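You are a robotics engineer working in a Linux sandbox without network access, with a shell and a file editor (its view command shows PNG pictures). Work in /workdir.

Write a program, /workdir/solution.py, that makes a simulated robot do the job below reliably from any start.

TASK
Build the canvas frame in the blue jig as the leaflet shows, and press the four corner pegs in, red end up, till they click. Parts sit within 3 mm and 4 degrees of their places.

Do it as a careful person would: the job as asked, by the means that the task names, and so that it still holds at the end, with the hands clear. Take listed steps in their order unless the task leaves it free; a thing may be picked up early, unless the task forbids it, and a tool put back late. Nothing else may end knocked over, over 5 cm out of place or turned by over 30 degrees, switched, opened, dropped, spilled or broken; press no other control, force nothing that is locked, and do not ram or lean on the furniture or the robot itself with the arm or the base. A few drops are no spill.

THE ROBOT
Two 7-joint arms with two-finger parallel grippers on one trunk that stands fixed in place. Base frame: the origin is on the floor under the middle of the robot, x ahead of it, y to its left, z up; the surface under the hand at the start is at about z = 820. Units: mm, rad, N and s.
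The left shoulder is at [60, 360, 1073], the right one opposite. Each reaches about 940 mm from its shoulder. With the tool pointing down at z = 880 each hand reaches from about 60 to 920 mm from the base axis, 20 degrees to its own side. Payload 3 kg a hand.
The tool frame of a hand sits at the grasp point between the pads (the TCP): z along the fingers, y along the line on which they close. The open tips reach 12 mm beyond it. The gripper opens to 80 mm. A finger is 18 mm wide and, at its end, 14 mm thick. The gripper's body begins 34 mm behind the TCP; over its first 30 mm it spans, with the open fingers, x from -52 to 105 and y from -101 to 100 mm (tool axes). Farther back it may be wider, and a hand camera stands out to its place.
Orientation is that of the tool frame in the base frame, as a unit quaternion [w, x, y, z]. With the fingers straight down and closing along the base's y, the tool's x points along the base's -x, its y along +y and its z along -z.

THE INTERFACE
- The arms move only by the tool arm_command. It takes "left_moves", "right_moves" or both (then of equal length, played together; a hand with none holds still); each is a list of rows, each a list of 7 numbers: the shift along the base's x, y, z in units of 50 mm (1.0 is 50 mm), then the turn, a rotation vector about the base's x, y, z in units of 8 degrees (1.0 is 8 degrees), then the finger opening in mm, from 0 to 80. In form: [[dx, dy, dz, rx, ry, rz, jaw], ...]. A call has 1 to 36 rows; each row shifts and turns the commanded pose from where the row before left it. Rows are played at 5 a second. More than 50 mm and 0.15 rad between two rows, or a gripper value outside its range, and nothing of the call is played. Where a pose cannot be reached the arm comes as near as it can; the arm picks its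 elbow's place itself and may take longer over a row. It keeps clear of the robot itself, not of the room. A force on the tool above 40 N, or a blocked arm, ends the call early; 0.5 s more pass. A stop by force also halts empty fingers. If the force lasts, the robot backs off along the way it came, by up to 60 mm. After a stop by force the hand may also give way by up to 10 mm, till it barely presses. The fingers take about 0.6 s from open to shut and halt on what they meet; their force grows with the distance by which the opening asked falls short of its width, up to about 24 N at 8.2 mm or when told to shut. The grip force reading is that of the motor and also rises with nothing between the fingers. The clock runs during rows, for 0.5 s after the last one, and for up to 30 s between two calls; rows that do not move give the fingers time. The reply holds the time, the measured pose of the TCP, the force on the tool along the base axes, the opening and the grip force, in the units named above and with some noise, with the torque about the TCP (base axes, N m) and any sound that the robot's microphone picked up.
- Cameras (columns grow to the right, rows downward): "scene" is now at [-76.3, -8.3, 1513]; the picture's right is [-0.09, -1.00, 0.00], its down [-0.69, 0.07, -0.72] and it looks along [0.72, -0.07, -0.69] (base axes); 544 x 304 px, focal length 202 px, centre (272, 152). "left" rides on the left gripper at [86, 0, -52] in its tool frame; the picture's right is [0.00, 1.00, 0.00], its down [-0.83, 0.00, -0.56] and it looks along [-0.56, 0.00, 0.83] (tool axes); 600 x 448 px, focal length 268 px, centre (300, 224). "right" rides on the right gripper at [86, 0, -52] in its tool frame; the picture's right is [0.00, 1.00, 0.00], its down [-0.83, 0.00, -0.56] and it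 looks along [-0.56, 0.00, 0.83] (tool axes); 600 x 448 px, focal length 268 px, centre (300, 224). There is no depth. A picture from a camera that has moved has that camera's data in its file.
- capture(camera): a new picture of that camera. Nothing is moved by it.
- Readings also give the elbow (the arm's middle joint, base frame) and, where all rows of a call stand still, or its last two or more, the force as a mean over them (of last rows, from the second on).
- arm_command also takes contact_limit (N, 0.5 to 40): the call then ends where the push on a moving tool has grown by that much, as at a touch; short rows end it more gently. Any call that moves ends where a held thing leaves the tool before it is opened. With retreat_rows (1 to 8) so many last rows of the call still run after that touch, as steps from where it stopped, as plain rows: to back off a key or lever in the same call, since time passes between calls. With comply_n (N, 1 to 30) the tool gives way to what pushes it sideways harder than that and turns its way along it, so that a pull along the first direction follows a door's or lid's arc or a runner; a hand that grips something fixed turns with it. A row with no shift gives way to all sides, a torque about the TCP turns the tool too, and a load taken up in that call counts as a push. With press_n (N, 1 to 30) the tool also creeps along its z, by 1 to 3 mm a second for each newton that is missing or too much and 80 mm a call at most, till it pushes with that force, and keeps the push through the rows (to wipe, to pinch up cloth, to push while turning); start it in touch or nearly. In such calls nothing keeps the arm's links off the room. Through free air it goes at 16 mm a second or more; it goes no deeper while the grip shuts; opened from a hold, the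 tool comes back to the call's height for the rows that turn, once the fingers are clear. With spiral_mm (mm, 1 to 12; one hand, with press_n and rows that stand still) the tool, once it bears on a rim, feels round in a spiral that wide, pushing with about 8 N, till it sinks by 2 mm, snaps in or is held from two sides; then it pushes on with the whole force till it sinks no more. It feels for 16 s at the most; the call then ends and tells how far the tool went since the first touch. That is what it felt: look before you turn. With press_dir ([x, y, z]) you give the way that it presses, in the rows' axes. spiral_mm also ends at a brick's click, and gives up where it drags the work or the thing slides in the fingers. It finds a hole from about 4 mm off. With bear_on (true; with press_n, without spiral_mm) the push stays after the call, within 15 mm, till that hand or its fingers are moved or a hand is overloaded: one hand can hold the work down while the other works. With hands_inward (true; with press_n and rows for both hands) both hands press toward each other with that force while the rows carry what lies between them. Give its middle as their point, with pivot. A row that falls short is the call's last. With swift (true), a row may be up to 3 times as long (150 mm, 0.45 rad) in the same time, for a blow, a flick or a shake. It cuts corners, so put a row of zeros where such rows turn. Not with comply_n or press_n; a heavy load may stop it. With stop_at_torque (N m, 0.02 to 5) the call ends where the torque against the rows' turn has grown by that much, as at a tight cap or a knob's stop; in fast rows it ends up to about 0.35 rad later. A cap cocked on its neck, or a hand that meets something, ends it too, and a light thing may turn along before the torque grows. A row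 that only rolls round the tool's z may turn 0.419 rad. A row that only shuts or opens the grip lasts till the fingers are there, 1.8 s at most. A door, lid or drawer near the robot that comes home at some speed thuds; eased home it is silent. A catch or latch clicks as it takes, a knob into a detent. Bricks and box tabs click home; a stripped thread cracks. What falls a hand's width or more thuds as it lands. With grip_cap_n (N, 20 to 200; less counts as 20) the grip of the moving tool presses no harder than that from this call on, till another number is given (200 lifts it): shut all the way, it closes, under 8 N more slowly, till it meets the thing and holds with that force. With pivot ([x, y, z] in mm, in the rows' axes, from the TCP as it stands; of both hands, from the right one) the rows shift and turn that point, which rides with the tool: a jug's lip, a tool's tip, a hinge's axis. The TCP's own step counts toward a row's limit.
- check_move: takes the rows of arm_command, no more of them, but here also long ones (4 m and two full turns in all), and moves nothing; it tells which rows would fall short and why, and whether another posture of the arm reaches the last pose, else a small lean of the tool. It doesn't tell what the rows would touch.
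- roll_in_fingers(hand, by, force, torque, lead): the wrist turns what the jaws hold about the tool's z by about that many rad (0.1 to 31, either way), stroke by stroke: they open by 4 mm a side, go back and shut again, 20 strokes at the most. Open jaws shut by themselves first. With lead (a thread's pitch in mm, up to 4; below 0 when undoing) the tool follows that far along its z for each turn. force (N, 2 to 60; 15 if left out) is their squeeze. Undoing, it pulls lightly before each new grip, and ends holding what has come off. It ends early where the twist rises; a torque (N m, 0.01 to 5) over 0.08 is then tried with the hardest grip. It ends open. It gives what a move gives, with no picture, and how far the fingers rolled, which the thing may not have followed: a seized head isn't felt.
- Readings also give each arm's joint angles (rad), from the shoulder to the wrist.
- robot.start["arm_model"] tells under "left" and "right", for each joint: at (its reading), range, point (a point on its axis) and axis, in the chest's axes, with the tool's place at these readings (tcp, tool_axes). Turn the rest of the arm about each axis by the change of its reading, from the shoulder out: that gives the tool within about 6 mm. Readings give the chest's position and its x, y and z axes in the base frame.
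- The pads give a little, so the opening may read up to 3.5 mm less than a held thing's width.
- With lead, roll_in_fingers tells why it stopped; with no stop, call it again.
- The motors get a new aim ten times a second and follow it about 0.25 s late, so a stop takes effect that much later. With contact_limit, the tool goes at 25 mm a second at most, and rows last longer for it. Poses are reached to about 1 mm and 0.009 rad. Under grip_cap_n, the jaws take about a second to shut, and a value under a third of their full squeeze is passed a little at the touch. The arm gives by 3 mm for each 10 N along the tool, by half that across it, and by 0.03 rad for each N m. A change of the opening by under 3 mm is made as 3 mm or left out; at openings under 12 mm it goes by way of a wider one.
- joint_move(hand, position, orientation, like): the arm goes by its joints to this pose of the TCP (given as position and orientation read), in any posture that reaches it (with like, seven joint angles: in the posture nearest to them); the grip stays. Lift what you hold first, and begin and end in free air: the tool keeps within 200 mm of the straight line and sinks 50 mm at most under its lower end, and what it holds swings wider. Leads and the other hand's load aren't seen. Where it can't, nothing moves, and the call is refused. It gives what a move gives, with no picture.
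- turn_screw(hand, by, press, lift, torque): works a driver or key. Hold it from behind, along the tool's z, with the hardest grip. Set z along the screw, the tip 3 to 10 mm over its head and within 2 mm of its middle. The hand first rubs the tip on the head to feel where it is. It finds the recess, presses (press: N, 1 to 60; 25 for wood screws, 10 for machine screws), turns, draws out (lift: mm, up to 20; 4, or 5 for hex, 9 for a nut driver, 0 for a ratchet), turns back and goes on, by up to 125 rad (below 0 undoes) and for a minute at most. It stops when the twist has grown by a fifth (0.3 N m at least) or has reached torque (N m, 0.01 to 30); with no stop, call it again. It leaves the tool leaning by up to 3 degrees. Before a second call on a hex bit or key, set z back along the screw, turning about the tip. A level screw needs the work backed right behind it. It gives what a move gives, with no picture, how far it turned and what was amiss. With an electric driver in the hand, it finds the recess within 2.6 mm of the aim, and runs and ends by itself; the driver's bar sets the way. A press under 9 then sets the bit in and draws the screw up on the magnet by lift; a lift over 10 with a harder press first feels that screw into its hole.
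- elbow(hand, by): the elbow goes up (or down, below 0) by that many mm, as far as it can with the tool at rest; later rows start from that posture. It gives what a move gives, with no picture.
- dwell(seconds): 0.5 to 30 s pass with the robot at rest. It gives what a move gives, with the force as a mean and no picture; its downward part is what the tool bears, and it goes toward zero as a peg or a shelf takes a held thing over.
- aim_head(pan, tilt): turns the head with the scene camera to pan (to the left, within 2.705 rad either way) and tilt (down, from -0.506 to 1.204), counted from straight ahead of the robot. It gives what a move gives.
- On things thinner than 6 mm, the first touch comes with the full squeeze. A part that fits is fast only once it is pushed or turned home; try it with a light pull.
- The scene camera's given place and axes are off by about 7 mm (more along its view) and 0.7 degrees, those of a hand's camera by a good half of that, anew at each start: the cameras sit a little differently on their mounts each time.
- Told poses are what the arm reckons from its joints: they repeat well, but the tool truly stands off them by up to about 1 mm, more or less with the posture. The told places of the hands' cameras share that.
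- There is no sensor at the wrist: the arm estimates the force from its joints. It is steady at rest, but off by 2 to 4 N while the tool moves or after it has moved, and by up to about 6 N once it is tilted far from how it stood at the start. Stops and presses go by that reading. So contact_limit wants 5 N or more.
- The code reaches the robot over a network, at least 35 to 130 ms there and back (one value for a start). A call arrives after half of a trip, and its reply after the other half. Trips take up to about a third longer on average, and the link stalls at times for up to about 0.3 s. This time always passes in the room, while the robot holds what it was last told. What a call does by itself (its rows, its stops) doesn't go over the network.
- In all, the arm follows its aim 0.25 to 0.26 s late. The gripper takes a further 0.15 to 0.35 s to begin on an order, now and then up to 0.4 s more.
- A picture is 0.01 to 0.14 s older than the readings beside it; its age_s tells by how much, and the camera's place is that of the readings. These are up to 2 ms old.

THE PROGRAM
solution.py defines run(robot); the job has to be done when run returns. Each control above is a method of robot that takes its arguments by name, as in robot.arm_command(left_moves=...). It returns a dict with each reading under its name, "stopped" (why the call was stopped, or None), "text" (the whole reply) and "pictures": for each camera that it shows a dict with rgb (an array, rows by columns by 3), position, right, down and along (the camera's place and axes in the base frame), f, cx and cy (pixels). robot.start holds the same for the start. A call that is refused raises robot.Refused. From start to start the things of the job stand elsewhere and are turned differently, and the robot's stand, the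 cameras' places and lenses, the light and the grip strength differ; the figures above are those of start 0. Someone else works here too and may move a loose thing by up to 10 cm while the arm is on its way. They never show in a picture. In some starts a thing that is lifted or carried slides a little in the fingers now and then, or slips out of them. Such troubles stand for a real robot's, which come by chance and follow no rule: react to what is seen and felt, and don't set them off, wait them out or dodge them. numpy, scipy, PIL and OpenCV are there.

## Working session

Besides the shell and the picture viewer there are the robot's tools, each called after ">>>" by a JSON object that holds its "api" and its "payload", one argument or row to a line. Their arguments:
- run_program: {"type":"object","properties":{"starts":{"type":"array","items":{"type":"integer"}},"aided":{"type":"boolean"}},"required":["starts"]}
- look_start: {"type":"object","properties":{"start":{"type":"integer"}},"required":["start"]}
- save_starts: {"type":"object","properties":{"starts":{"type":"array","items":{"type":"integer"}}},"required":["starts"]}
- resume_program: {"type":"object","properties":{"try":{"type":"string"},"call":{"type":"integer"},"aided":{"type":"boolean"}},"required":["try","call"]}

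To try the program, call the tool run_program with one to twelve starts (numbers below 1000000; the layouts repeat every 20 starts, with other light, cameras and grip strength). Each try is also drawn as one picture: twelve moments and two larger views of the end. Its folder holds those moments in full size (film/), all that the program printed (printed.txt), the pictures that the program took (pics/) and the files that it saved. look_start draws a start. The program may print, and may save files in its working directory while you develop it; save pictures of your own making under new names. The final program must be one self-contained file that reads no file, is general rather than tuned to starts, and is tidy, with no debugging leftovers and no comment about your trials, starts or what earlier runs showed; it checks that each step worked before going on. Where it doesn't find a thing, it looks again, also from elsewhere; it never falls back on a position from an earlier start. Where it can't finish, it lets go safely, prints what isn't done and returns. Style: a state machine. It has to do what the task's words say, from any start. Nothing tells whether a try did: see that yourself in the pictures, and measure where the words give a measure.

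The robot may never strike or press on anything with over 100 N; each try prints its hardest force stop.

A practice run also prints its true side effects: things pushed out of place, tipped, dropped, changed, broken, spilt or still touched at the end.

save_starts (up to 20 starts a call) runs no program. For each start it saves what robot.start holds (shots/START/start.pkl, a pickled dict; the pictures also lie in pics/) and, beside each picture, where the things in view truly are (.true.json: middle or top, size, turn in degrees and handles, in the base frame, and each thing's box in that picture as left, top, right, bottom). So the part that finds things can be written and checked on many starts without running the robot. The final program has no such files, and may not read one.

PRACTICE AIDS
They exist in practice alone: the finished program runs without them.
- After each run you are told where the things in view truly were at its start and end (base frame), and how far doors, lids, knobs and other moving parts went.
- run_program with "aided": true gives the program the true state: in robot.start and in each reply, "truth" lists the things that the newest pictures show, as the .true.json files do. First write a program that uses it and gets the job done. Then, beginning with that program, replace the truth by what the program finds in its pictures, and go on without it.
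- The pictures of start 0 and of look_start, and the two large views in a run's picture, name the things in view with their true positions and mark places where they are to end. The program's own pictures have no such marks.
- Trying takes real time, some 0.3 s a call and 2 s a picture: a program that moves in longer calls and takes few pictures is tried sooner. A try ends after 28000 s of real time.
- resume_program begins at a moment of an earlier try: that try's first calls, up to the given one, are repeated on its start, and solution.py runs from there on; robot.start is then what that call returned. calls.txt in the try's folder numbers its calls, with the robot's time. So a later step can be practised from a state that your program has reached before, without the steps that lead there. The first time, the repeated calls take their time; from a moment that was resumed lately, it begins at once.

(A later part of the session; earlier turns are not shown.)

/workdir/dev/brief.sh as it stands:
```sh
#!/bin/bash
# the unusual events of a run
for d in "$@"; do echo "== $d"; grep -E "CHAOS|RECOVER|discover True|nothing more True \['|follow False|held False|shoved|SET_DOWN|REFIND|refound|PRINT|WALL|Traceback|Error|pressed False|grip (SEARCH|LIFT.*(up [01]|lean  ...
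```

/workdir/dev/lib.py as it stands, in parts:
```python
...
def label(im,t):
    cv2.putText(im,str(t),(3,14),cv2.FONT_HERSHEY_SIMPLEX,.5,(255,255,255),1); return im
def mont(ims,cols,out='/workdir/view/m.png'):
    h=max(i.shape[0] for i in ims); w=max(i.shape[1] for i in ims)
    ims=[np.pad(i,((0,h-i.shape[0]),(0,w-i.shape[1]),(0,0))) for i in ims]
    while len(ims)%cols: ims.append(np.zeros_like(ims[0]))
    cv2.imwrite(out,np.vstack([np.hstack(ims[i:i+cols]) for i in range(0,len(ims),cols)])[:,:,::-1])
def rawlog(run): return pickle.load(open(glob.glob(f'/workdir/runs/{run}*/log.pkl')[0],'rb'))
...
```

>>> {"api": "run_program", "payload": {
  "starts": [120,121,122,123,124,125,126,127,128,129]
}}

```text
start 120: the program ran to its end; ended at 506 s after 271 calls; force stops 0; side effects: none; picture: runs/024_start120/film.png
truly, at the start (base frame, mm): squaring jig middle [621.0, -50.0, 855.0], turned -90.0 degrees; long frame bar middle [543.0, 218.0, 855.0], turned -90.0 degrees; short frame bar middle [621.0, -240.0, 855.0], turned 0.0 degrees; long frame bar middle [618.0, 218.0, 855.0], turned -90.0 degrees; short frame bar middle [621.0, -390.0, 855.0], turned 0.0 degrees; cross brace middle [621.0, -315.0, 855.0], turned 0.0 degrees; corner peg middle [701.0, 295.0, 860.0], turned -90.0 degrees; corner peg middle [701.0, 243.0, 860.0], turned -90.0 degrees; corner peg middle [701.0, 191.0, 860.0], turned -90.0 degrees; corner peg middle [701.0, 139.0, 860.0], turned -90.0 degrees; tube cap middle [538.0, 371.0, 841.0], turned 91.0 degrees; tube cap middle [586.0, 371.0, 841.0], turned 91.0 degrees; tube cap middle [634.0, 371.0, 841.0], turned 91.0 degrees; paint tube middle [538.0, 442.0, 831.0], turned 91.0 degrees; paint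 tube middle [586.0, 442.0, 831.0], turned 91.0 degrees; paint tube middle [634.0, 442.0, 831.0], turned 91.0 degrees
truly, at the end (base frame, mm): squaring jig middle [621.0, -50.0, 855.0], turned -90.0 degrees; long frame bar middle [547.0, -50.0, 861.0], turned -90.0 degrees; short frame bar middle [620.0, 54.0, 861.0], turned 0.0 degrees; long frame bar middle [695.0, -50.0, 861.0], turned -90.0 degrees; short frame bar middle [621.0, -154.0, 861.0], turned 0.0 degrees; cross brace middle [621.0, -50.0, 861.0], turned 0.0 degrees; corner peg middle [695.0, 54.0, 866.0], turned -88.0 degrees; corner peg middle [547.0, -154.0, 866.0], turned -90.0 degrees; corner peg middle [696.0, -154.0, 866.0], turned -90.0 degrees; paint tube middle [538.0, 442.0, 831.0], turned 91.0 degrees; tube cap middle [538.0, 371.0, 841.0], turned 91.0 degrees; sponge middle [573.0, -525.0, 838.0]; paint tube middle [586.0, 442.0, 831.0], turned 91.0 degrees; tube cap middle [586.0, 371.0, 841.0], turned 91.0 degrees; paint tube middle [634.0, 442.0, 831.0], turned 91.0 degrees; tube cap middle [634.0, 371.0, 841.0], turned 91.0 degrees
truly, parts that move: studio bench spare tubes drawer slides from 0 (shut) to 523 (open) mm: 0 at the start, 0 to 0 on the way, 0 at the end; hair dryer power switch turns from 0 (shut) to 50 (open) degrees: -0 at the start, -0 to -0 on the way, -0 at the end
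The frame is built and pegged.

start 121: the program ran to its end; ended at 380 s after 237 calls; force stops 0; side effects: none; picture: runs/024_start121/film.png
truly, at the start (base frame, mm): squaring jig middle [571.0, -50.0, 855.0], turned -90.0 degrees; long frame bar middle [493.0, 218.0, 855.0], turned -90.0 degrees; short frame bar middle [571.0, -240.0, 855.0], turned 0.0 degrees; long frame bar middle [568.0, 218.0, 855.0], turned -90.0 degrees; short frame bar middle [571.0, -390.0, 855.0], turned 0.0 degrees; cross brace middle [571.0, -315.0, 855.0], turned 0.0 degrees; corner peg middle [651.0, 295.0, 860.0], turned -90.0 degrees; corner peg middle [651.0, 243.0, 860.0], turned -90.0 degrees; corner peg middle [651.0, 191.0, 860.0], turned -90.0 degrees; corner peg middle [651.0, 139.0, 860.0], turned -90.0 degrees; frame parts board middle [571.0, -50.0, 837.0], turned -90.0 degrees; canvas frame leaflet middle [796.0, -194.0, 963.0], turned -88.0 degrees; sponge middle [523.0, -525.0, 838.0]; rinsing jar middle [793.0, 135.0, 870.0], turned -90.0 degrees; tube cap middle [536.0, 371.0, 841.0], turned 91.0 degrees; tube cap middle [488.0, 371.0, 841.0], turned 91.0 degrees
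truly, at the end (base frame, mm): squaring jig middle [571.0, -50.0, 855.0], turned -90.0 degrees; long frame bar middle [497.0, -50.0, 861.0], turned -90.0 degrees; short frame bar middle [571.0, 54.0, 861.0], turned 0.0 degrees; long frame bar middle [645.0, -50.0, 861.0], turned -90.0 degrees; short frame bar middle [570.0, -154.0, 861.0], turned 0.0 degrees; cross brace middle [571.0, -50.0, 861.0], turned 0.0 degrees; corner peg middle [645.0, 53.0, 866.0], turned -90.0 degrees; corner peg middle [644.0, -155.0, 866.0], turned -89.0 degrees; paint tube middle [488.0, 442.0, 831.0], turned 91.0 degrees; sponge middle [523.0, -525.0, 838.0]; paint tube middle [536.0, 442.0, 831.0], turned 91.0 degrees; paint tube middle [584.0, 442.0, 831.0], turned 91.0 degrees; paint rag middle [521.0, -648.0, 821.0], its own corners [[453.0, -574.0, 821.0], [449.0, -712.0, 821.0], [587.0, -720.0, 821.0], [590.0, -582.0, 821.0]], 100% lying open; paint dish middle [663.0, 575.0, 830.0], turned -90.0 degrees; muller middle [723.0, 335.0, 872.0], turned -90.0 degrees; hair dryer power switch middle [734.0, -627.0, 884.0], turned to -0.0 degrees (shut 0.0, open 50.0)
truly, parts that move: hair dryer power switch turns from 0 (shut) to 50 (open) degrees: -0 at the start, -0 to -0 on the way, -0 at the end; studio bench spare tubes drawer slides from 0 (shut) to 523 (open) mm: 0 at the start, 0 to 0 on the way, 0 at the end; brush washer start button slides from 0 (shut) to 4 (open) mm: -0 at the start, -0 to -0 on the way, -0 at the end
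The frame is built and pegged.

start 122: the program ran to its end; ended at 384 s after 247 calls; force stops 0; side effects: none; picture: runs/024_start122/film.png
truly, at the start (base frame, mm): squaring jig middle [621.0, 50.0, 855.0], turned -90.0 degrees; long frame bar middle [543.0, 318.0, 855.0], turned -90.0 degrees; short frame bar middle [621.0, -140.0, 855.0], turned 0.0 degrees; long frame bar middle [618.0, 318.0, 855.0], turned -90.0 degrees; short frame bar middle [621.0, -290.0, 855.0], turned 0.0 degrees; cross brace middle [621.0, -215.0, 855.0], turned 0.0 degrees; corner peg middle [701.0, 395.0, 860.0], turned -90.0 degrees; corner peg middle [701.0, 343.0, 860.0], turned -90.0 degrees; corner peg middle [701.0, 291.0, 860.0], turned -90.0 degrees; corner peg middle [701.0, 239.0, 860.0], turned -90.0 degrees; sponge middle [573.0, -425.0, 838.0]; tube cap middle [538.0, 471.0, 841.0], turned 91.0 degrees; tube cap middle [586.0, 471.0, 841.0], turned 91.0 degrees; canvas frame leaflet middle [848.0, -89.0, 963.0], turned -87.0 degrees; frame parts board middle [621.0, 50.0, 837.0], turned -90.0 degrees; tube cap middle [634.0, 471.0, 841.0], turned 91.0 degrees
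truly, at the end (base frame, mm): squaring jig middle [621.0, 50.0, 855.0], turned -90.0 degrees; long frame bar middle [547.0, 50.0, 861.0], turned -90.0 degrees; short frame bar middle [621.0, 154.0, 861.0], turned 0.0 degrees; long frame bar middle [695.0, 50.0, 861.0], turned -90.0 degrees; short frame bar middle [621.0, -54.0, 861.0], turned 0.0 degrees; cross brace middle [620.0, 50.0, 861.0], turned 0.0 degrees; corner peg middle [694.0, 154.0, 866.0], turned -91.0 degrees; corner peg middle [694.0, -54.0, 866.0], turned -88.0 degrees; paint tube middle [538.0, 542.0, 831.0], turned 91.0 degrees; sponge middle [573.0, -425.0, 838.0]; paint tube middle [586.0, 542.0, 831.0], turned 91.0 degrees; paint rag middle [571.0, -548.0, 821.0], its own corners [[503.0, -474.0, 821.0], [499.0, -612.0, 821.0], [637.0, -620.0, 821.0], [640.0, -482.0, 821.0]], 100% lying open; paint tube middle [634.0, 542.0, 831.0], turned 91.0 degrees; hair dryer power switch middle [784.0, -527.0, 884.0], turned to -0.0 degrees (shut 0.0, open 50.0); muller middle [773.0, 435.0, 872.0], turned -90.0 degrees; paint dish middle [713.0, 675.0, 830.0], turned -90.0 degrees
truly, parts that move: hair dryer power switch turns from 0 (shut) to 50 (open) degrees: -0 at the start, -0 to -0 on the way, -0 at the end; studio bench spare tubes drawer slides from 0 (shut) to 523 (open) mm: 0 at the start, 0 to 0 on the way, 0 at the end; medium bottle pump slides from 0 (shut) to 14 (open) mm: -0 at the start, -0 to -0 on the way, -0 at the end; brush washer start button slides from 0 (shut) to 4 (open) mm: -0 at the start, -0 to -0 on the way, -0 at the end
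The frame is built and pegged.

start 123: the program ran to its end; ended at 820 s after 506 calls; force stops 0; side effects: none; picture: runs/024_start123/film.png
truly, at the start (base frame, mm): squaring jig middle [571.0, -100.0, 855.0], turned -90.0 degrees; long frame bar middle [493.0, 168.0, 855.0], turned -90.0 degrees; short frame bar middle [571.0, -290.0, 855.0], turned 0.0 degrees; long frame bar middle [568.0, 168.0, 855.0], turned -90.0 degrees; short frame bar middle [571.0, -440.0, 855.0], turned 0.0 degrees; cross brace middle [571.0, -365.0, 855.0], turned 0.0 degrees; corner peg middle [651.0, 245.0, 860.0], turned -90.0 degrees; corner peg middle [651.0, 193.0, 860.0], turned -90.0 degrees; corner peg middle [651.0, 141.0, 860.0], turned -90.0 degrees; corner peg middle [651.0, 89.0, 860.0], turned -90.0 degrees; muller middle [723.0, 285.0, 872.0], turned -90.0 degrees; tube cap middle [584.0, 321.0, 841.0], turned 91.0 degrees; filbert brush middle [898.0, 153.0, 964.0], turned 126.0 degrees; glaze cup middle [793.0, 195.0, 863.0], turned -90.0 degrees; medium bottle pump middle [910.0, 285.0, 983.0], slid to -0.0 (shut 0.0, open 14.0); tube cap middle [536.0, 321.0, 841.0], turned 91.0 degrees
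truly, at the end (base frame, mm): squaring jig middle [572.0, -101.0, 855.0], turned -90.0 degrees; long frame bar middle [498.0, -101.0, 861.0], turned -90.0 degrees; short frame bar middle [572.0, 3.0, 861.0], turned 0.0 degrees; long frame bar middle [646.0, -101.0, 861.0], turned -90.0 degrees; short frame bar middle [571.0, -204.0, 861.0], turned 0.0 degrees; cross brace middle [572.0, -100.0, 861.0], turned 0.0 degrees; corner peg middle [499.0, 3.0, 866.0], turned -91.0 degrees; corner peg middle [646.0, 3.0, 866.0], turned -103.0 degrees; corner peg middle [498.0, -205.0, 866.0], turned -90.0 degrees; corner peg middle [645.0, -205.0, 866.0], turned -88.0 degrees; paint tube middle [488.0, 392.0, 831.0], turned 91.0 degrees; sponge middle [523.0, -575.0, 838.0]; paint tube middle [536.0, 392.0, 831.0], turned 91.0 degrees; paint tube middle [584.0, 392.0, 831.0], turned 91.0 degrees; tube cap middle [584.0, 321.0, 841.0], turned 91.0 degrees; paint dish middle [663.0, 525.0, 830.0], turned -90.0 degrees
truly, parts that move: medium bottle pump slides from 0 (shut) to 14 (open) mm: -0 at the start, -0 to -0 on the way, -0 at the end; hair dryer power switch turns from 0 (shut) to 50 (open) degrees: -0 at the start, -0 to -0 on the way, -0 at the end; brush washer start button slides from 0 (shut) to 4 (open) mm: -0 at the start, -0 to -0 on the way, -0 at the end
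Stopping: the near left peg would not go in.
Not done: near left peg.

start 124: the program ran to its end; ended at 403 s after 245 calls; force stops 0; side effects: none; picture: runs/024_start124/film.png
truly, at the start (base frame, mm): squaring jig middle [571.0, -100.0, 855.0], turned -90.0 degrees; long frame bar middle [493.0, 168.0, 855.0], turned -90.0 degrees; short frame bar middle [571.0, -290.0, 855.0], turned 0.0 degrees; long frame bar middle [568.0, 168.0, 855.0], turned -90.0 degrees; short frame bar middle [571.0, -440.0, 855.0], turned 0.0 degrees; cross brace middle [571.0, -365.0, 855.0], turned 0.0 degrees; corner peg middle [651.0, 245.0, 860.0], turned -90.0 degrees; corner peg middle [651.0, 193.0, 860.0], turned -90.0 degrees; corner peg middle [651.0, 141.0, 860.0], turned -90.0 degrees; corner peg middle [651.0, 89.0, 860.0], turned -90.0 degrees; canvas frame leaflet middle [772.0, -256.0, 963.0], turned -89.0 degrees; frame parts board middle [571.0, -100.0, 837.0], turned -90.0 degrees; sponge middle [523.0, -575.0, 838.0]; rinsing jar middle [793.0, 85.0, 870.0], turned -90.0 degrees; filbert brush middle [898.0, 153.0, 964.0], turned 126.0 degrees; tube cap middle [536.0, 321.0, 841.0], turned 91.0 degrees
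truly, at the end (base frame, mm): squaring jig middle [571.0, -100.0, 855.0], turned -90.0 degrees; long frame bar middle [497.0, -100.0, 861.0], turned -90.0 degrees; short frame bar middle [570.0, 3.0, 861.0], turned 0.0 degrees; long frame bar middle [645.0, -100.0, 861.0], turned -90.0 degrees; short frame bar middle [570.0, -204.0, 861.0], turned 0.0 degrees; cross brace middle [570.0, -101.0, 861.0], turned 0.0 degrees; corner peg middle [645.0, 4.0, 866.0], turned -90.0 degrees; corner peg middle [497.0, -205.0, 866.0], turned -90.0 degrees; corner peg middle [645.0, -204.0, 866.0], turned -89.0 degrees; sponge middle [523.0, -575.0, 838.0]; paint tube middle [536.0, 392.0, 831.0], turned 91.0 degrees; paint tube middle [584.0, 392.0, 831.0], turned 91.0 degrees; paint rag middle [521.0, -698.0, 821.0], its own corners [[453.0, -624.0, 821.0], [449.0, -762.0, 821.0], [587.0, -770.0, 821.0], [590.0, -632.0, 821.0]], 100% lying open; bottle cap middle [743.0, 653.0, 963.0], turned -87.0 degrees; muller middle [723.0, 285.0, 872.0], turned -90.0 degrees; settled magenta bottle middle [743.0, 653.0, 885.0], turned -87.0 degrees
truly, parts that move: hair dryer power switch turns from 0 (shut) to 50 (open) degrees: -0 at the start, -0 to -0 on the way, -0 at the end; studio bench spare tubes drawer slides from 0 (shut) to 523 (open) mm: 0 at the start, 0 to 0 on the way, 0 at the end; studio bench pastels drawer slides from 0 (shut) to 523 (open) mm: 0 at the start, 0 to 0 on the way, 0 at the end; brush washer start button slides from 0 (shut) to 4 (open) mm: -0 at the start, -0 to -0 on the way, -0 at the end
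The frame is built and pegged.

start 125: the program ran to its end; ended at 437 s after 269 calls; force stops 0; side effects: none; picture: runs/024_start125/film.png
truly, at the start (base frame, mm): squaring jig middle [621.0, -150.0, 855.0], turned -90.0 degrees; long frame bar middle [543.0, 118.0, 855.0], turned -90.0 degrees; short frame bar middle [621.0, -340.0, 855.0], turned 0.0 degrees; long frame bar middle [618.0, 118.0, 855.0], turned -90.0 degrees; short frame bar middle [621.0, -490.0, 855.0], turned 0.0 degrees; cross brace middle [621.0, -415.0, 855.0], turned 0.0 degrees; corner peg middle [701.0, 195.0, 860.0], turned -90.0 degrees; corner peg middle [701.0, 143.0, 860.0], turned -90.0 degrees; corner peg middle [701.0, 91.0, 860.0], turned -90.0 degrees; corner peg middle [701.0, 39.0, 860.0], turned -90.0 degrees; canvas frame leaflet middle [841.0, -267.0, 963.0], turned -91.0 degrees; frame parts board middle [621.0, -150.0, 837.0], turned -90.0 degrees; sponge middle [573.0, -625.0, 838.0]; bottle cap middle [793.0, 603.0, 963.0], turned -87.0 degrees; paint tube middle [538.0, 342.0, 831.0], turned 91.0 degrees; paint tube middle [586.0, 342.0, 831.0], turned 91.0 degrees
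truly, at the end (base frame, mm): squaring jig middle [621.0, -150.0, 855.0], turned -90.0 degrees; long frame bar middle [547.0, -150.0, 861.0], turned -90.0 degrees; short frame bar middle [620.0, -46.0, 861.0], turned 0.0 degrees; long frame bar middle [695.0, -150.0, 861.0], turned -90.0 degrees; short frame bar middle [620.0, -254.0, 861.0], turned 0.0 degrees; cross brace middle [621.0, -150.0, 861.0], turned 0.0 degrees; corner peg middle [547.0, -46.0, 866.0], turned -91.0 degrees; corner peg middle [695.0, -47.0, 866.0], turned -90.0 degrees; corner peg middle [547.0, -254.0, 866.0], turned -103.0 degrees; corner peg middle [694.0, -254.0, 866.0], turned -90.0 degrees; paint tube middle [538.0, 342.0, 831.0], turned 91.0 degrees; paint tube middle [586.0, 342.0, 831.0], turned 91.0 degrees; sponge middle [573.0, -625.0, 838.0]; paint tube middle [634.0, 342.0, 831.0], turned 91.0 degrees; paint dish middle [713.0, 475.0, 830.0], turned -90.0 degrees; paint rag middle [571.0, -748.0, 821.0], its own corners [[503.0, -674.0, 821.0], [499.0, -812.0, 821.0], [637.0, -820.0, 821.0], [640.0, -682.0, 821.0]], 100% lying open
truly, parts that move: studio bench spare tubes drawer slides from 0 (shut) to 523 (open) mm: 0 at the start, 0 to 0 on the way, 0 at the end; studio bench oil tubes drawer slides from 0 (shut) to 523 (open) mm: 0 at the start, 0 to 0 on the way, 0 at the end; hair dryer power switch turns from 0 (shut) to 50 (open) degrees: -0 at the start, -0 to -0 on the way, -0 at the end; medium bottle pump slides from 0 (shut) to 14 (open) mm: -0 at the start, -0 to -0 on the way, -0 at the end; brush washer start button slides from 0 (shut) to 4 (open) mm: -0 at the start, -0 to -0 on the way, -0 at the end
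The frame is built and pegged.

start 126: the program ran to its end; ended at 383 s after 245 calls; force stops 0; side effects: none; picture: runs/024_start126/film.png
truly, at the start (base frame, mm): squaring jig middle [571.0, -50.0, 855.0], turned -90.0 degrees; long frame bar middle [493.0, 218.0, 855.0], turned -90.0 degrees; short frame bar middle [571.0, -240.0, 855.0], turned 0.0 degrees; long frame bar middle [568.0, 218.0, 855.0], turned -90.0 degrees; short frame bar middle [571.0, -390.0, 855.0], turned 0.0 degrees; cross brace middle [571.0, -315.0, 855.0], turned 0.0 degrees; corner peg middle [651.0, 295.0, 860.0], turned -90.0 degrees; corner peg middle [651.0, 243.0, 860.0], turned -90.0 degrees; corner peg middle [651.0, 191.0, 860.0], turned -90.0 degrees; corner peg middle [651.0, 139.0, 860.0], turned -90.0 degrees; tube cap middle [584.0, 371.0, 841.0], turned 91.0 degrees; muller middle [723.0, 335.0, 872.0], turned -90.0 degrees; filbert brush middle [898.0, 203.0, 964.0], turned 126.0 degrees; tube cap middle [536.0, 371.0, 841.0], turned 91.0 degrees; glaze cup middle [793.0, 245.0, 863.0], turned -90.0 degrees; tube cap middle [488.0, 371.0, 841.0], turned 91.0 degrees
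truly, at the end (base frame, mm): squaring jig middle [571.0, -50.0, 855.0], turned -90.0 degrees; long frame bar middle [497.0, -50.0, 861.0], turned -90.0 degrees; short frame bar middle [570.0, 54.0, 861.0], turned 0.0 degrees; long frame bar middle [645.0, -50.0, 861.0], turned -90.0 degrees; short frame bar middle [571.0, -154.0, 861.0], turned 0.0 degrees; cross brace middle [571.0, -49.0, 861.0], turned 0.0 degrees; corner peg middle [645.0, 54.0, 866.0], turned -90.0 degrees; corner peg middle [645.0, -153.0, 866.0], turned -90.0 degrees; paint tube middle [488.0, 442.0, 831.0], turned 91.0 degrees; sponge middle [523.0, -525.0, 838.0]; tube cap middle [488.0, 371.0, 841.0], turned 91.0 degrees; paint tube middle [536.0, 442.0, 831.0], turned 91.0 degrees; tube cap middle [536.0, 371.0, 841.0], turned 91.0 degrees; paint tube middle [584.0, 442.0, 831.0], turned 91.0 degrees; tube cap middle [584.0, 371.0, 841.0], turned 91.0 degrees; paint rag middle [521.0, -648.0, 821.0], its own corners [[453.0, -574.0, 821.0], [449.0, -712.0, 821.0], [587.0, -720.0, 821.0], [590.0, -582.0, 821.0]], 100% lying open
truly, parts that move: hair dryer power switch turns from 0 (shut) to 50 (open) degrees: -0 at the start, -0 to -0 on the way, -0 at the end; studio bench spare tubes drawer slides from 0 (shut) to 523 (open) mm: 0 at the start, 0 to 0 on the way, 0 at the end
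The frame is built and pegged.

start 127: the program ran to its end; ended at 422 s after 257 calls; force stops 0; side effects: none; picture: runs/024_start127/film.png
truly, at the start (base frame, mm): squaring jig middle [571.0, -50.0, 855.0], turned -90.0 degrees; long frame bar middle [493.0, 218.0, 855.0], turned -90.0 degrees; short frame bar middle [571.0, -240.0, 855.0], turned 0.0 degrees; long frame bar middle [568.0, 218.0, 855.0], turned -90.0 degrees; short frame bar middle [571.0, -390.0, 855.0], turned 0.0 degrees; cross brace middle [571.0, -315.0, 855.0], turned 0.0 degrees; corner peg middle [651.0, 295.0, 860.0], turned -90.0 degrees; corner peg middle [651.0, 243.0, 860.0], turned -90.0 degrees; corner peg middle [651.0, 191.0, 860.0], turned -90.0 degrees; corner peg middle [651.0, 139.0, 860.0], turned -90.0 degrees; rinsing jar middle [793.0, 135.0, 870.0], turned -90.0 degrees; filbert brush middle [898.0, 203.0, 964.0], turned 126.0 degrees; glaze cup middle [793.0, 245.0, 863.0], turned -90.0 degrees; muller middle [723.0, 335.0, 872.0], turned -90.0 degrees; tube cap middle [584.0, 371.0, 841.0], turned 91.0 degrees; tube cap middle [536.0, 371.0, 841.0], turned 91.0 degrees
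truly, at the end (base frame, mm): squaring jig middle [571.0, -50.0, 855.0], turned -90.0 degrees; long frame bar middle [497.0, -50.0, 861.0], turned -90.0 degrees; short frame bar middle [570.0, 54.0, 861.0], turned 0.0 degrees; long frame bar middle [645.0, -50.0, 861.0], turned -90.0 degrees; short frame bar middle [570.0, -154.0, 861.0], turned 0.0 degrees; cross brace middle [570.0, -49.0, 861.0], turned 0.0 degrees; corner peg middle [645.0, 54.0, 866.0], turned -90.0 degrees; corner peg middle [497.0, -154.0, 866.0], turned -90.0 degrees; corner peg middle [644.0, -154.0, 866.0], turned -62.0 degrees; sponge middle [523.0, -525.0, 838.0]; paint rag middle [521.0, -648.0, 821.0], its own corners [[453.0, -574.0, 821.0], [449.0, -712.0, 821.0], [587.0, -720.0, 821.0], [590.0, -582.0, 821.0]], 100% lying open; hair dryer power switch middle [734.0, -627.0, 884.0], turned to -0.0 degrees (shut 0.0, open 50.0); studio bench spare tubes drawer middle [533.0, -528.0, 659.0], slid to 0.0 (shut 0.0, open 523.0); hair dryer middle [739.0, -685.0, 852.0], turned -90.0 degrees; washing beaker middle [856.0, 515.0, 930.0], turned -90.0 degrees; studio bench oil tubes drawer middle [533.0, 678.0, 659.0], slid to 0.0 (shut 0.0, open 523.0)
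truly, parts that move: hair dryer power switch turns from 0 (shut) to 50 (open) degrees: -0 at the start, -0 to -0 on the way, -0 at the end; studio bench spare tubes drawer slides from 0 (shut) to 523 (open) mm: 0 at the start, 0 to 0 on the way, 0 at the end; studio bench pastels drawer slides from 0 (shut) to 523 (open) mm: 0 at the start, 0 to 0 on the way, 0 at the end; studio bench oil tubes drawer slides from 0 (shut) to 523 (open) mm: 0 at the start, 0 to 0 on the way, 0 at the end; brush washer start button slides from 0 (shut) to 4 (open) mm: -0 at the start, -0 to -0 on the way, -0 at the end; brush washer magnet rotor turns from 0 (shut) to 360 (open) degrees: 0 at the start, 0 to 0 on the way, 0 at the end
The frame is built and pegged.

start 128: the program ran to its end; ended at 388 s after 240 calls; force stops 0; side effects: none; picture: runs/024_start128/film.png
truly, at the start (base frame, mm): squaring jig middle [571.0, -100.0, 855.0], turned -90.0 degrees; long frame bar middle [493.0, 168.0, 855.0], turned -90.0 degrees; short frame bar middle [571.0, -290.0, 855.0], turned 0.0 degrees; long frame bar middle [568.0, 168.0, 855.0], turned -90.0 degrees; short frame bar middle [571.0, -440.0, 855.0], turned 0.0 degrees; cross brace middle [571.0, -365.0, 855.0], turned 0.0 degrees; corner peg middle [651.0, 245.0, 860.0], turned -90.0 degrees; corner peg middle [651.0, 193.0, 860.0], turned -90.0 degrees; corner peg middle [651.0, 141.0, 860.0], turned -90.0 degrees; corner peg middle [651.0, 89.0, 860.0], turned -90.0 degrees; canvas frame leaflet middle [771.0, -251.0, 963.0], turned -90.0 degrees; tube cap middle [536.0, 321.0, 841.0], turned 91.0 degrees; tube cap middle [584.0, 321.0, 841.0], turned 91.0 degrees; tube cap middle [488.0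, 321.0, 841.0], turned 91.0 degrees; muller middle [723.0, 285.0, 872.0], turned -90.0 degrees; paint tube middle [536.0, 392.0, 831.0], turned 91.0 degrees
truly, at the end (base frame, mm): squaring jig middle [571.0, -100.0, 855.0], turned -90.0 degrees; long frame bar middle [497.0, -100.0, 861.0], turned -90.0 degrees; short frame bar middle [571.0, 4.0, 861.0], turned 0.0 degrees; long frame bar middle [645.0, -100.0, 861.0], turned -90.0 degrees; short frame bar middle [570.0, -204.0, 861.0], turned 0.0 degrees; cross brace middle [571.0, -100.0, 861.0], turned 0.0 degrees; corner peg middle [645.0, 4.0, 866.0], turned -90.0 degrees; corner peg middle [497.0, -204.0, 866.0], turned -89.0 degrees; corner peg middle [645.0, -204.0, 866.0], turned -90.0 degrees; paint tube middle [488.0, 392.0, 831.0], turned 91.0 degrees; sponge middle [523.0, -575.0, 838.0]; paint tube middle [536.0, 392.0, 831.0], turned 91.0 degrees; tube cap middle [488.0, 321.0, 841.0], turned 91.0 degrees; tube cap middle [536.0, 321.0, 841.0], turned 91.0 degrees; paint tube middle [584.0, 392.0, 831.0], turned 91.0 degrees; tube cap middle [584.0, 321.0, 841.0], turned 91.0 degrees
truly, parts that move: hair dryer power switch turns from 0 (shut) to 50 (open) degrees: -0 at the start, -0 to -0 on the way, -0 at the end; studio bench spare tubes drawer slides from 0 (shut) to 523 (open) mm: 0 at the start, 0 to 0 on the way, 0 at the end
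The frame is built and pegged.

start 129: the program ran to its end; ended at 432 s after 253 calls; force stops 0; side effects: none; picture: runs/024_start129/film.png
truly, at the start (base frame, mm): squaring jig middle [571.0, 0.0, 855.0], turned -90.0 degrees; long frame bar middle [493.0, 268.0, 855.0], turned -90.0 degrees; short frame bar middle [571.0, -190.0, 855.0], turned 0.0 degrees; long frame bar middle [568.0, 268.0, 855.0], turned -90.0 degrees; short frame bar middle [571.0, -340.0, 855.0], turned 0.0 degrees; cross brace middle [571.0, -265.0, 855.0], turned 0.0 degrees; corner peg middle [651.0, 345.0, 860.0], turned -90.0 degrees; corner peg middle [651.0, 293.0, 860.0], turned -90.0 degrees; corner peg middle [651.0, 241.0, 860.0], turned -90.0 degrees; corner peg middle [651.0, 189.0, 860.0], turned -90.0 degrees; canvas frame leaflet middle [777.0, -112.0, 963.0], turned -91.0 degrees; tube cap middle [488.0, 421.0, 841.0], turned 91.0 degrees; tube cap middle [536.0, 421.0, 841.0], turned 91.0 degrees; frame parts board middle [571.0, 0.0, 837.0], turned -90.0 degrees; tube cap middle [584.0, 421.0, 841.0], turned 91.0 degrees; type board middle [584.0, 185.0, 725.0], turned 0.0 degrees
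truly, at the end (base frame, mm): squaring jig middle [571.0, 0.0, 855.0], turned -90.0 degrees; long frame bar middle [497.0, 0.0, 861.0], turned -90.0 degrees; short frame bar middle [571.0, 104.0, 861.0], turned 0.0 degrees; long frame bar middle [645.0, 0.0, 861.0], turned -90.0 degrees; short frame bar middle [570.0, -104.0, 861.0], turned 0.0 degrees; cross brace middle [571.0, 0.0, 861.0], turned 0.0 degrees; corner peg middle [645.0, 104.0, 866.0], turned -91.0 degrees; corner peg middle [644.0, -104.0, 866.0], turned -91.0 degrees; tube cap middle [488.0, 421.0, 841.0], turned 91.0 degrees; paint tube middle [488.0, 492.0, 831.0], turned 91.0 degrees; sponge middle [523.0, -475.0, 838.0]; tube cap middle [536.0, 421.0, 841.0], turned 91.0 degrees; paint tube middle [536.0, 492.0, 831.0], turned 91.0 degrees; tube cap middle [584.0, 421.0, 841.0], turned 91.0 degrees; paint tube middle [584.0, 492.0, 831.0], turned 91.0 degrees; paint rag middle [521.0, -598.0, 821.0], its own corners [[453.0, -524.0, 821.0], [449.0, -662.0, 821.0], [587.0, -670.0, 821.0], [590.0, -532.0, 821.0]], 100% lying open
truly, parts that move: hair dryer power switch turns from 0 (shut) to 50 (open) degrees: -0 at the start, -0 to -0 on the way, -0 at the end; studio bench spare tubes drawer slides from 0 (shut) to 523 (open) mm: 0 at the start, 0 to 0 on the way, 0 at the end
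The frame is built and pegged.
```

```bash
cd /workdir; W=150 dev/brief.sh runs/024_* | cut -c1-150 | grep -v "discover True peg\|nothing more" | head -150
```

```text
== runs/024_start120
[138]   follow False cross [   0.1 -265.5    3.6] y0.1 t0.5 m0.31 | 
[144]   discover True cross [ -22.1 -295.9    4.2] y-0.8 t1.2 m0.83 | 
[167]   shoved 2 short [   0.2 -340.2    3.9] y-0.0 t0.9 [ 0.  -8.  -1.5] at [   0.2 -340.2   25.2]
[173]   discover True cross [ -21.  -295.2    3. ] y-0.8 t5.0 m0.80 | 
[173]   discover True short [   0.1 -341.9    3.8] y0.0 t0.2 m0.84 | 
[213]   shoved 2 short [   0.1 -341.9    3.8] y0.0 t0.2 [ 0.  -8.  -1.5] at [   0.1 -341.9   24.8]
[219]   discover True cross [ -20.8 -295.3    2.9] y-0.8 t4.8 m0.84 | 
[219]   discover True short [   0.6 -344.2    3.5] y0.2 t0.2 m0.83 | 
[256]   grip LIFT [-15.   0.   7.] up 2 w 26.0 25.3 yaw -1 lean 3
[347]   grip LIFT [ 0.  0. 13.] up 2 w 12.0 10.8 yaw 0 lean 15
[500]   END 
[506] PRINT The frame is built and pegged.
[506] WALL 00:26:01 1015 cpu 107 {'capture': 103, 'arm_command': 784}
== runs/024_start121
[374]   END 
[380] PRINT The frame is built and pegged.
[380] WALL 00:26:53 793 cpu 35 {'capture': 97, 'arm_command': 637}
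== runs/024_start122
[379]   END 
[384] PRINT The frame is built and pegged.
[384] WALL 00:26:05 807 cpu 40 {'capture': 94, 'arm_command': 652}
== runs/024_start123
[149] RECOVER cross brace r #86 pic32
[156]   discover True cross [ -15.7 -147.5    7.9] y10.0 t5.5 m0.84 | 
[179]   grip LIFT [30.  0.  7.] up 2 w 26.0 25.5 yaw 10 lean 4
[353] RECOVER far left peg l #206 pic67
[439]   follow False peg [-73.8 104.6  16.2] y-0.1 t0.0 m0.41 | 
[441]   END 
[455]   pressed False None | 
[475]   pressed False None | 
[497]   pressed False None | 
[517]   pressed False None | 
[537]   pressed False None | 
[557]   pressed False None | 
[578]   pressed False None | 
[598]   pressed False None | 
[619]   pressed False None | 
[642]   pressed False None | 
[663]   pressed False None | 
[683]   pressed False None | 
[704]   pressed False None | 
[724]   pressed False None | 
[744]   pressed False None | 
[765]   pressed False None | 
[786]   pressed False None | 
[807]   pressed False None | 
[814] PRINT Stopping: the near left peg would not go in.
[820] PRINT Not done: near left peg.
[820] WALL 00:27:34 1685 cpu 80 {'capture': 150, 'arm_command': 1449, 'dwell': 5}
== runs/024_start124
[101]   follow False long  [-77.6 268.2   3.1] y89.9 t0.4 m0.45 | 
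[106]   discover True long  [  9.6 263.5   3.3] y91.8 t0.6 m0.88 | 
[397]   END 
[403] PRINT The frame is built and pegged.
[403] WALL 00:26:04 842 cpu 58 {'capture': 93, 'arm_command': 670}
== runs/024_start125
[75] RECOVER far long bar l #44 pic18
[83]   discover True long  [ -5.7 269.1   3.5] y89.4 t0.5 m0.88 | 
[307] RECOVER near right peg r #183 pic60
[431]   END 
[437] PRINT The frame is built and pegged.
[437] WALL 00:26:03 889 cpu 57 {'capture': 100, 'arm_command': 706, 'dwell': 4}
== runs/024_start126
[377]   END 
[383] PRINT The frame is built and pegged.
[383] WALL 00:26:50 791 cpu 39 {'capture': 95, 'arm_command': 639}
== runs/024_start127
[208] RECOVER right short bar r #125 pic45
[215]   discover True short [  -8.1 -215.7    3.6] y25.6 t0.5 m0.80 | 
[416]   END 
[422] PRINT The frame is built and pegged.
[422] WALL 00:27:39 899 cpu 50 {'capture': 100, 'arm_command': 742, 'dwell': 2}
== runs/024_start128
[382]   END 
[388] PRINT The frame is built and pegged.
[388] WALL 00:26:44 811 cpu 32 {'capture': 94, 'arm_command': 668}
== runs/024_start129
[128]   discover True long  [-76.5 268.5   3.8] y89.7 t1.6 m0.82 | 
[186]   grip LIFT [-15.   0.   7.] up 2 w 26.0 25.2 yaw 0 lean 2
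[427]   END 
[432] PRINT The frame is built and pegged.
[432] WALL 00:26:54 915 cpu 75 {'capture': 100, 'arm_command': 717}
```

```bash
cd /workdir; grep -n "near left peg" runs/024_start123/out.txt | head -3; awk '/near left peg/{f=1} f' runs/024_start123/out.txt | cut -c1-190 | head -120
```

```text
194:[398] APPROACH near left peg l #238 pic76
197:[404] GRASP near left peg l #243 pic78
199:[410] LIFT near left peg l #246 pic78
[398] APPROACH near left peg l #238 pic76
[403]   follow True peg [ 80.9 345.    7.2] y-0.0 t0.0 m0.86 | 
[404]   follow True peg [ 81.1 345.1   7.1] y-0.0 t0.0 m0.85 | 
[404] GRASP near left peg l #243 pic78
[410]   grip LIFT [ 0.  0. 13.] up 2 w 12.0 11.0 yaw 0 lean 0
[410] LIFT near left peg l #246 pic78
[412]   held True m0.86 [ 0.1 -0.1  0. ] [-0.1  0.1 -0. ] w 11.0 | 
[412] CARRY near left peg l #248 pic79
[419]   carried peg [-72.7 104.3  41.1] y-0.2 t0.1 aside False yaw 0 lean 0
[419] INSERT near left peg l #249 pic79
[419]   held True m0.70 [-0.1 -0.2  0. ] [-0.3  0.1  0. ] w 11.0 | 
[419]   sight miss [ -0.9   0.2 -20.1] [-0.2 -0.2  0.1] goal [-73.5 104.4  21. ]
[421]   held True m0.82 [-0.1 -0.2  0.2] [-0.4  0.3  0. ] w 11.0 | 
[421]   sight miss [  0.3  -0.4 -14.9] [-0.4  0.2  0.1] goal [-73.4 104.4  20.9]
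[424]   lowered [-72.8 104.4  20. ] miss [-0.6  0.1 -2.1] [ 0.2 -0.2  0.1] F [0.7, -0.7, 1.4] | 
[424] RELEASE near left peg l #254 pic81
[428]   follow True peg [-72.5 105.   19.2] y-0.0 t0.0 m0.88 | 
[428] PRESS near left peg l #257 pic82
[433]    call 260 heard: snap
[435]   pressed True peg [-73.8 104.6  16.2] y-0.1 t0.0 | 
[435] INSPECT  l #262 pic82
[439]   follow True peg [ -74.6 -104.2   14.1] y-0.0 t0.0 m0.89 | 
[439]   follow False peg [-73.8 104.6  16.2] y-0.1 t0.0 m0.41 | 
[441]   follow True peg [  73.4 -104.9   14.2] y-0.0 t0.0 m0.87 | 
[441]   follow True peg [ 74.7 104.3  14. ] y-0.0 t0.0 m0.81 | 
[441]   END 
[441] PRESS near left peg l #267 pic84
[455]   pressed False None | 
[455] SEARCH near left peg l #275 pic84
[462]   discover True peg [-73.7 104.7  15.4] y-0.0 t0.0 m0.89 | 
[462]   nothing more True []
[462]   ALL 
[462] PRESS near left peg l #280 pic86
[475]   pressed False None | 
[475] SEARCH near left peg l #288 pic86
[481]   discover True peg [-73.9 104.2  14.4] y-0.0 t0.0 m0.89 | 
[481]   nothing more True []
[481]   ALL 
[481] PRESS near left peg l #293 pic88
[497]   pressed False None | 
[497] SEARCH near left peg l #303 pic88
[504]   discover True peg [-74.1 105.   16.2] y-0.0 t0.0 m0.89 | 
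[504]   nothing more True []
[504]   ALL 
[504] PRESS near left peg l #308 pic90
[517]   pressed False None | 
[517] SEARCH near left peg l #316 pic90
[524]   discover True peg [-74.5 104.6  15.1] y-0.0 t0.0 m0.89 | 
[524]   nothing more True []
[524]   ALL 
[524] PRESS near left peg l #321 pic92
[537]   pressed False None | 
[537] SEARCH near left peg l #329 pic92
[544]   discover True peg [-74.  104.5  16.1] y-0.0 t0.0 m0.89 | 
[544]   nothing more True []
[544]   ALL 
[544] PRESS near left peg l #334 pic94
[557]   pressed False None | 
[557] SEARCH near left peg l #342 pic94
[564]   discover True peg [-74.2 104.5  16.6] y-0.0 t0.0 m0.89 | 
[564]   nothing more True []
[564]   ALL 
[564] PRESS near left peg l #347 pic96
[578]   pressed False None | 
[578] SEARCH near left peg l #355 pic96
[585]   discover True peg [-74.5 104.8  17.2] y-0.0 t0.0 m0.89 | 
[585]   nothing more True []
[585]   ALL 
[585] PRESS near left peg l #360 pic98
[598]   pressed False None | 
[598] SEARCH near left peg l #368 pic98
[606]   discover True peg [-74.1 104.6  17.1] y-0.0 t0.0 m0.89 | 
[606]   nothing more True []
[606]   ALL 
[606] PRESS near left peg l #373 pic100
[619]   pressed False None | 
[619] SEARCH near left peg l #381 pic100
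[626]   discover True peg [-73.9 104.6  15.2] y-0.0 t0.0 m0.89 | 
[626]   nothing more True []
[626]   ALL 
[626] PRESS near left peg l #386 pic102
[642]   pressed False None | 
[642] SEARCH near left peg l #396 pic102
[650]   discover True peg [-73.5 104.2  15.7] y-0.0 t0.0 m0.89 | 
[650]   nothing more True []
[650]   ALL 
[650] PRESS near left peg l #401 pic104
[663]   pressed False None | 
[663] SEARCH near left peg l #409 pic104
[670]   discover True peg [-73.9 104.   14.7] y-0.0 t0.0 m0.89 | 
[670]   nothing more True []
[670]   ALL 
[670] PRESS near left peg l #414 pic106
[683]   pressed False None | 
[683] SEARCH near left peg l #422 pic106
[690]   discover True peg [-74.4 104.6  17.5] y-0.0 t0.0 m0.89 | 
[690]   nothing more True []
[690]   ALL 
[690] PRESS near left peg l #427 pic108
[704]   pressed False None | 
[704] SEARCH near left peg l #435 pic108
[711]   discover True peg [-73.6 104.2  14.6] y-0.0 t0.0 m0.89 | 
[711]   nothing more True []
[711]   ALL 
[711] PRESS near left peg l #440 pic110
[724]   pressed False None | 
[724] SEARCH near left peg l #448 pic110
[732]   discover True peg [-73.4 104.1  15.6] y-0.0 t0.0 m0.89 | 
[732]   nothing more True []
[732]   ALL 
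[732] PRESS near left peg l #453 pic112
[744]   pressed False None | 
[744] SEARCH near left peg l #460 pic112
[751]   discover True peg [-73.7 104.   15.9] y-0.0 t0.0 m0.88 | 
[751]   nothing more True []
[751]   ALL 
[751] PRESS near left peg l #465 pic114
[765]   pressed False None | 
[765] SEARCH near left peg l #473 pic114
[772]   discover True peg [-73.8 104.   16.1] y-0.0 t0.0 m0.89 | 
```

```bash
cd /workdir; grep -h "pressed" runs/024_*/out.txt | cut -c1-80 | awk '{print $3,$7,$8}' | tr '\n' ';'; echo; grep -h calib runs/024_start123/out.txt; sed -n 255,285p runs/024_start123/calls.txt | cut -c1-260; ls runs/024_start123 runs/024_start123/pics | head -30
```

```text
True -103.7 15.;True -104.7 15.;True 104.7 14.9];True 14.9] y0.0;True -104.4 16.3];True -104.7 15.8];True 104. 15.5];True 15.7] y0.1;True -104.7 15.5];True -104.8 15.4];True 104.4 15.3];True 15.1] y0.0;True -104.5 16.;True -104.3 16.;True 104.4 16.3];True 16.2] y-0.1;False  ;False  ;False  ;False  ;False  ;False  ;False  ;False  ;False  ;False  ;False  ;False  ;False  ;False  ;False  ;False  ;False  ;False  ;True -104.7 15.8];True -104.4 15.5];True 103.4 16.1];True 16.1] y-0.2;True -105. 14.9];True -104.5 15.;True 104.2 14.4];True 14.4] y-0.0;True -103.2 15.9];True -104.6 15.6];True 104.7 15.4];True 15.4] y0.2;True -104.4 15.3];True -104.5 15.5];True 104.6 15.6];True 15.6] y-0.1;True -104.3 15.3];True -104.5 15.4];True 104.5 15.7];True 15.7] y-0.0;True -103.9 16.;True -103.4 15.9];True 104.3 16.;True 15.9] y-0.3;
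[21]   calib True [ 570.8 -100.3  850.1] 0.07 [0.74, 0.74, 0.78, 0.82, 0.82]
[54]   calib True [ 570.9 -100.3  850.1] -0.13 [0.76, 0.78, 0.79, 0.84, 0.77]
255 426.2 s arm_command
256 427.6 s arm_command
257 427.7 s capture
258 429.1 s arm_command
259 430.3 s arm_command
260 432.7 s arm_command
261 434.0 s arm_command
262 435.2 s arm_command
263 436.4 s arm_command
264 439.3 s arm_command
265 439.4 s capture
266 441.1 s arm_command
267 441.2 s capture
268 444.0 s arm_command
269 445.2 s arm_command
270 447.4 s arm_command
271 448.7 s arm_command
272 449.9 s arm_command
273 452.2 s arm_command
274 453.4 s arm_command
275 454.6 s arm_command
276 455.8 s arm_command
277 459.0 s arm_command
278 459.1 s capture
279 461.6 s arm_command
280 461.7 s capture
281 464.4 s arm_command
282 465.6 s arm_command
283 467.8 s arm_command
284 469.0 s arm_command
285 470.2 s arm_command
runs/024_start123:
calls.txt
film
film.png
log.pkl
out.txt
pics
printed.txt
solution.py

runs/024_start123/pics:
000_left.json
000_left.png
000_right.json
000_right.png
000_scene.json
000_scene.png
001_left.json
001_left.png
002_right.json
002_right.png
003_left.json
003_left.png
004_right.json
004_right.png
008_right.json
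008_right.png
011_right.json
011_right.png
013_right.json
```

```bash
cd /workdir; cat dev/j2.py; cat dev/lib.py; cat dev/k2.py; cat dev/mkresume.py
```

```text
from lib import *
L=rawlog(sys.argv[1]); idx=list(map(int,sys.argv[2:]))
ims=[]
for i in idx:
    l=L[i]
    print(i,[(t['name'][:7],t['centre'],t['yaw'],t['tilt']) for t in l['truth'] if t['name'] in KIND or 'jig' in t['name']])
    ims.append(label(np.ascontiguousarray(l['pic']['rgb'][::-1,::-1]),i))
mont(ims,2)
import pickle,sys,time,glob,os
for f in sorted(glob.glob('/workdir/src/[a-e]_*.py')): exec(compile(open(f).read(),f,'exec'))
np.set_printoptions(suppress=True,linewidth=200,precision=2)
def draw(view,bodies,s=2,screens=(),shade=True):
    im=cv2.resize((255*(view.rgb/255.)**.7*(0.6+0.4*view.clear[...,None] if shade else 1)).astype(np.uint8),None,fx=s,fy=s,interpolation=cv2.INTER_CUBIC)
    for b in bodies:
        m=Match(b,view,list(bodies)+list(screens),2.0)
        for (u,v),w,o in zip((view.project(b.pose(m.local))+.5)*s-.5,m.weights,m.offsets):
            cv2.circle(im,(int(round(u)),int(round(v))),1,(0,255,0) if w>.3 and abs(o)<.9 else (255,0,255),-1)
    return np.ascontiguousarray(im[::-1,::-1])
def crop(view,point,r=40,s=4,bodies=(),screens=()):
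    im=draw(view,bodies,s,screens)[::-1,::-1]
    im=np.pad(im,((r*s,r*s),(r*s,r*s),(0,0)))
    u,v=np.rint(view.project(np.array([point]))[0]).astype(int).clip(0,[599,447])*s
    return np.ascontiguousarray(im[v:v+2*r*s,u:u+2*r*s][::-1,::-1])
def label(im,t):
    cv2.putText(im,str(t),(3,14),cv2.FONT_HERSHEY_SIMPLEX,.5,(255,255,255),1); return im
def mont(ims,cols,out='/workdir/view/m.png'):
    h=max(i.shape[0] for i in ims); w=max(i.shape[1] for i in ims)
    ims=[np.pad(i,((0,h-i.shape[0]),(0,w-i.shape[1]),(0,0))) for i in ims]
    while len(ims)%cols: ims.append(np.zeros_like(ims[0]))
    cv2.imwrite(out,np.vstack([np.hstack(ims[i:i+cols]) for i in range(0,len(ims),cols)])[:,:,::-1])
def rawlog(run): return pickle.load(open(glob.glob(f'/workdir/runs/{run}*/log.pkl')[0],'rb'))
def mkview(l,mount=None):
    if mount is None: mount=Body(None,Pose(*l['mount']),None)
    return View(l['pic'],Pose(*l['tool']),l['opening'],mount)
def jig_truth(L):
    for l in L:
        for t in l['truth']:
            if 'jig' in t['name']: return np.array(t['centre'])*[1,1,0]+[0,0,852]
KIND={'long frame bar':LONG,'short frame bar':SHORT,'cross brace':BRACE,'corner peg':PEG}
def true_bodies(l,dz=-1.3):
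    return [Body(KIND[t['name']],Pose(np.array(t['centre'])+[0,0,dz],turn(z=t['yaw']))) for t in l['truth'] if t['name'] in KIND]
def load(run):
    """log with calibrated mounts filled in, and the jig"""
    L=rawlog(run); c=glob.glob(f'/workdir/runs/{run}*/')[0]+'cal.pkl'
    if not os.path.exists(c):
        sc=Scene(); sc.jig=Body(JIG,Pose(jig_truth(L)),(10,10,10,.05,.05,2)); sc.board=Body(BOARD,sc.jig.pose); earlier=[]; M={}
        for h in ('right','left'):
            ls=[l for l in L if l['hand']==h and l['tag'].startswith('cal')]
            if not run.startswith('008'): ls=ls[:5]
            m=Body(None,Pose(*ls[0]['mount']),MOUNT_DOUBT); vs=[mkview(l,m) for l in ls]
            sc.calibrate(vs,earlier); earlier+=vs; M[h]=(m.pose.t,m.pose.R)
        pickle.dump((M,(sc.jig.pose.t,sc.jig.pose.R)),open(c,'wb'))
    M,j=pickle.load(open(c,'rb'))
    if run.startswith('008'):
        for l in L: l['mount']=M[l['hand']]
    return L,Body(JIG,Pose(*j),(1,1,1,.05,.05,.3))
R8=['008_start0','008_start3','008_start5','008_start11','008_start15','008_start19']
exec(open('/workdir/dev/lib.py').read())
ims=[]
for run in ('016_start15','016_start0','016_start12'):
    L,jig=load(run)
    for l in [l for l in L if l['tag']=='inspect']:
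        v=mkview(l); sc=Scene(); sc.jig=jig; sc.board=Body(BOARD,jig.pose)
        for s in sc.slots:
            s.part=Body(s.shape,jig.pose@s.pose); sc.parts.append(s.part)
        sc.register(v); x=jig.pose.local(v.tool.t)[0]
        for s in sc.slots[5:]:
            if s.pose.t[0]*x>0:
                b=s.part; b.pose=sc.aim(s).shifted(-PROUD*UP)
                e=[evidence(Body(PEG,b.pose.shifted(dz*UP)),[v]) for dz in (-2,0,2,4,7)]
                su=[support(Body(PEG,b.pose.shifted(dz*UP)),[v],sc.besides(b)) for dz in (-2,0,2,4,7)]
                r=sc.follow(b,[v],(0.5,0.5,3,1,1,1))
                print(run,s.name,np.round(e,2),np.round(su,2),r,sc.misfit(s,b)[0])
                ims.append(crop(v,b.pose.t+8*UP,25,4,[b],sc.besides(b)))
mont(ims,6)
exec(open('/workdir/dev/lib.py').read())
run=sys.argv[1]; call=int(sys.argv[2])
L,jig=load(run)
M={h:[l['mount'] for l in L if l['hand']==h][-1] for h in('left','right')}
last={}
for l in L:
    if l['call']<=call:
        names={t['name'] for t in l['truth']}
        for n in names:
            ts=[t for t in l['truth'] if t['name']==n]
            if n in KIND and len(ts)==STOCK[KIND[n]]: last[n]=ts
parts=[({LONG:'LONG',SHORT:'SHORT',BRACE:'BRACE',PEG:'PEG'}[KIND[n]],t['centre'],t['yaw']) for n in last for t in last[n]]
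print(f'''

def _resumed(self):
    sc = self.scene
    sc.jig = Body(JIG, Pose({jig.pose.t.tolist()}, np.array({jig.pose.R.tolist()})), (1, 1, 1, .05, .05, .3)); sc.board = Body(BOARD, sc.jig.pose)
    M = { {h:(m[0].tolist(),m[1].tolist()) for h,m in M.items()} }
    for arm in self.arms:
        arm.mount = Body(None, Pose(M[arm.side][0], np.array(M[arm.side][1]))); arm.opening = 0.0 if arm.width < 3 else min(80.0, arm.width)
    self.arms.sort(key=lambda a: np.linalg.norm(a.tool.t - sc.jig.pose.t))
    for n, c, yaw in {parts}:
        sc.parts.append(Body(globals()[n], Pose(np.array(c) + (0, 0, {jig.pose.t[2]-852:.2f}), turn(z=0 if n == 'PEG' else yaw))))
    sc.rack = Body(RACK, sc.jig.pose @ Pose((80, 267, 0)))
    self.arm.move(self.arm.tool.shifted(30 * UP))
    return State.CHOOSE
Job.find_jig = _resumed
''')
```

```bash
cd /workdir/dev; cat > /tmp/v.py <<'EOF'
exec(open('/workdir/dev/lib.py').read())
L=rawlog('024_start123')
ims=[label(np.ascontiguousarray(L[i]['pic']['rgb'][::-1,::-1]),i) for i in (82,83,84,85)]
mont(ims,2)
EOF
python3 /tmp/v.py
```

```text
(no output)
```

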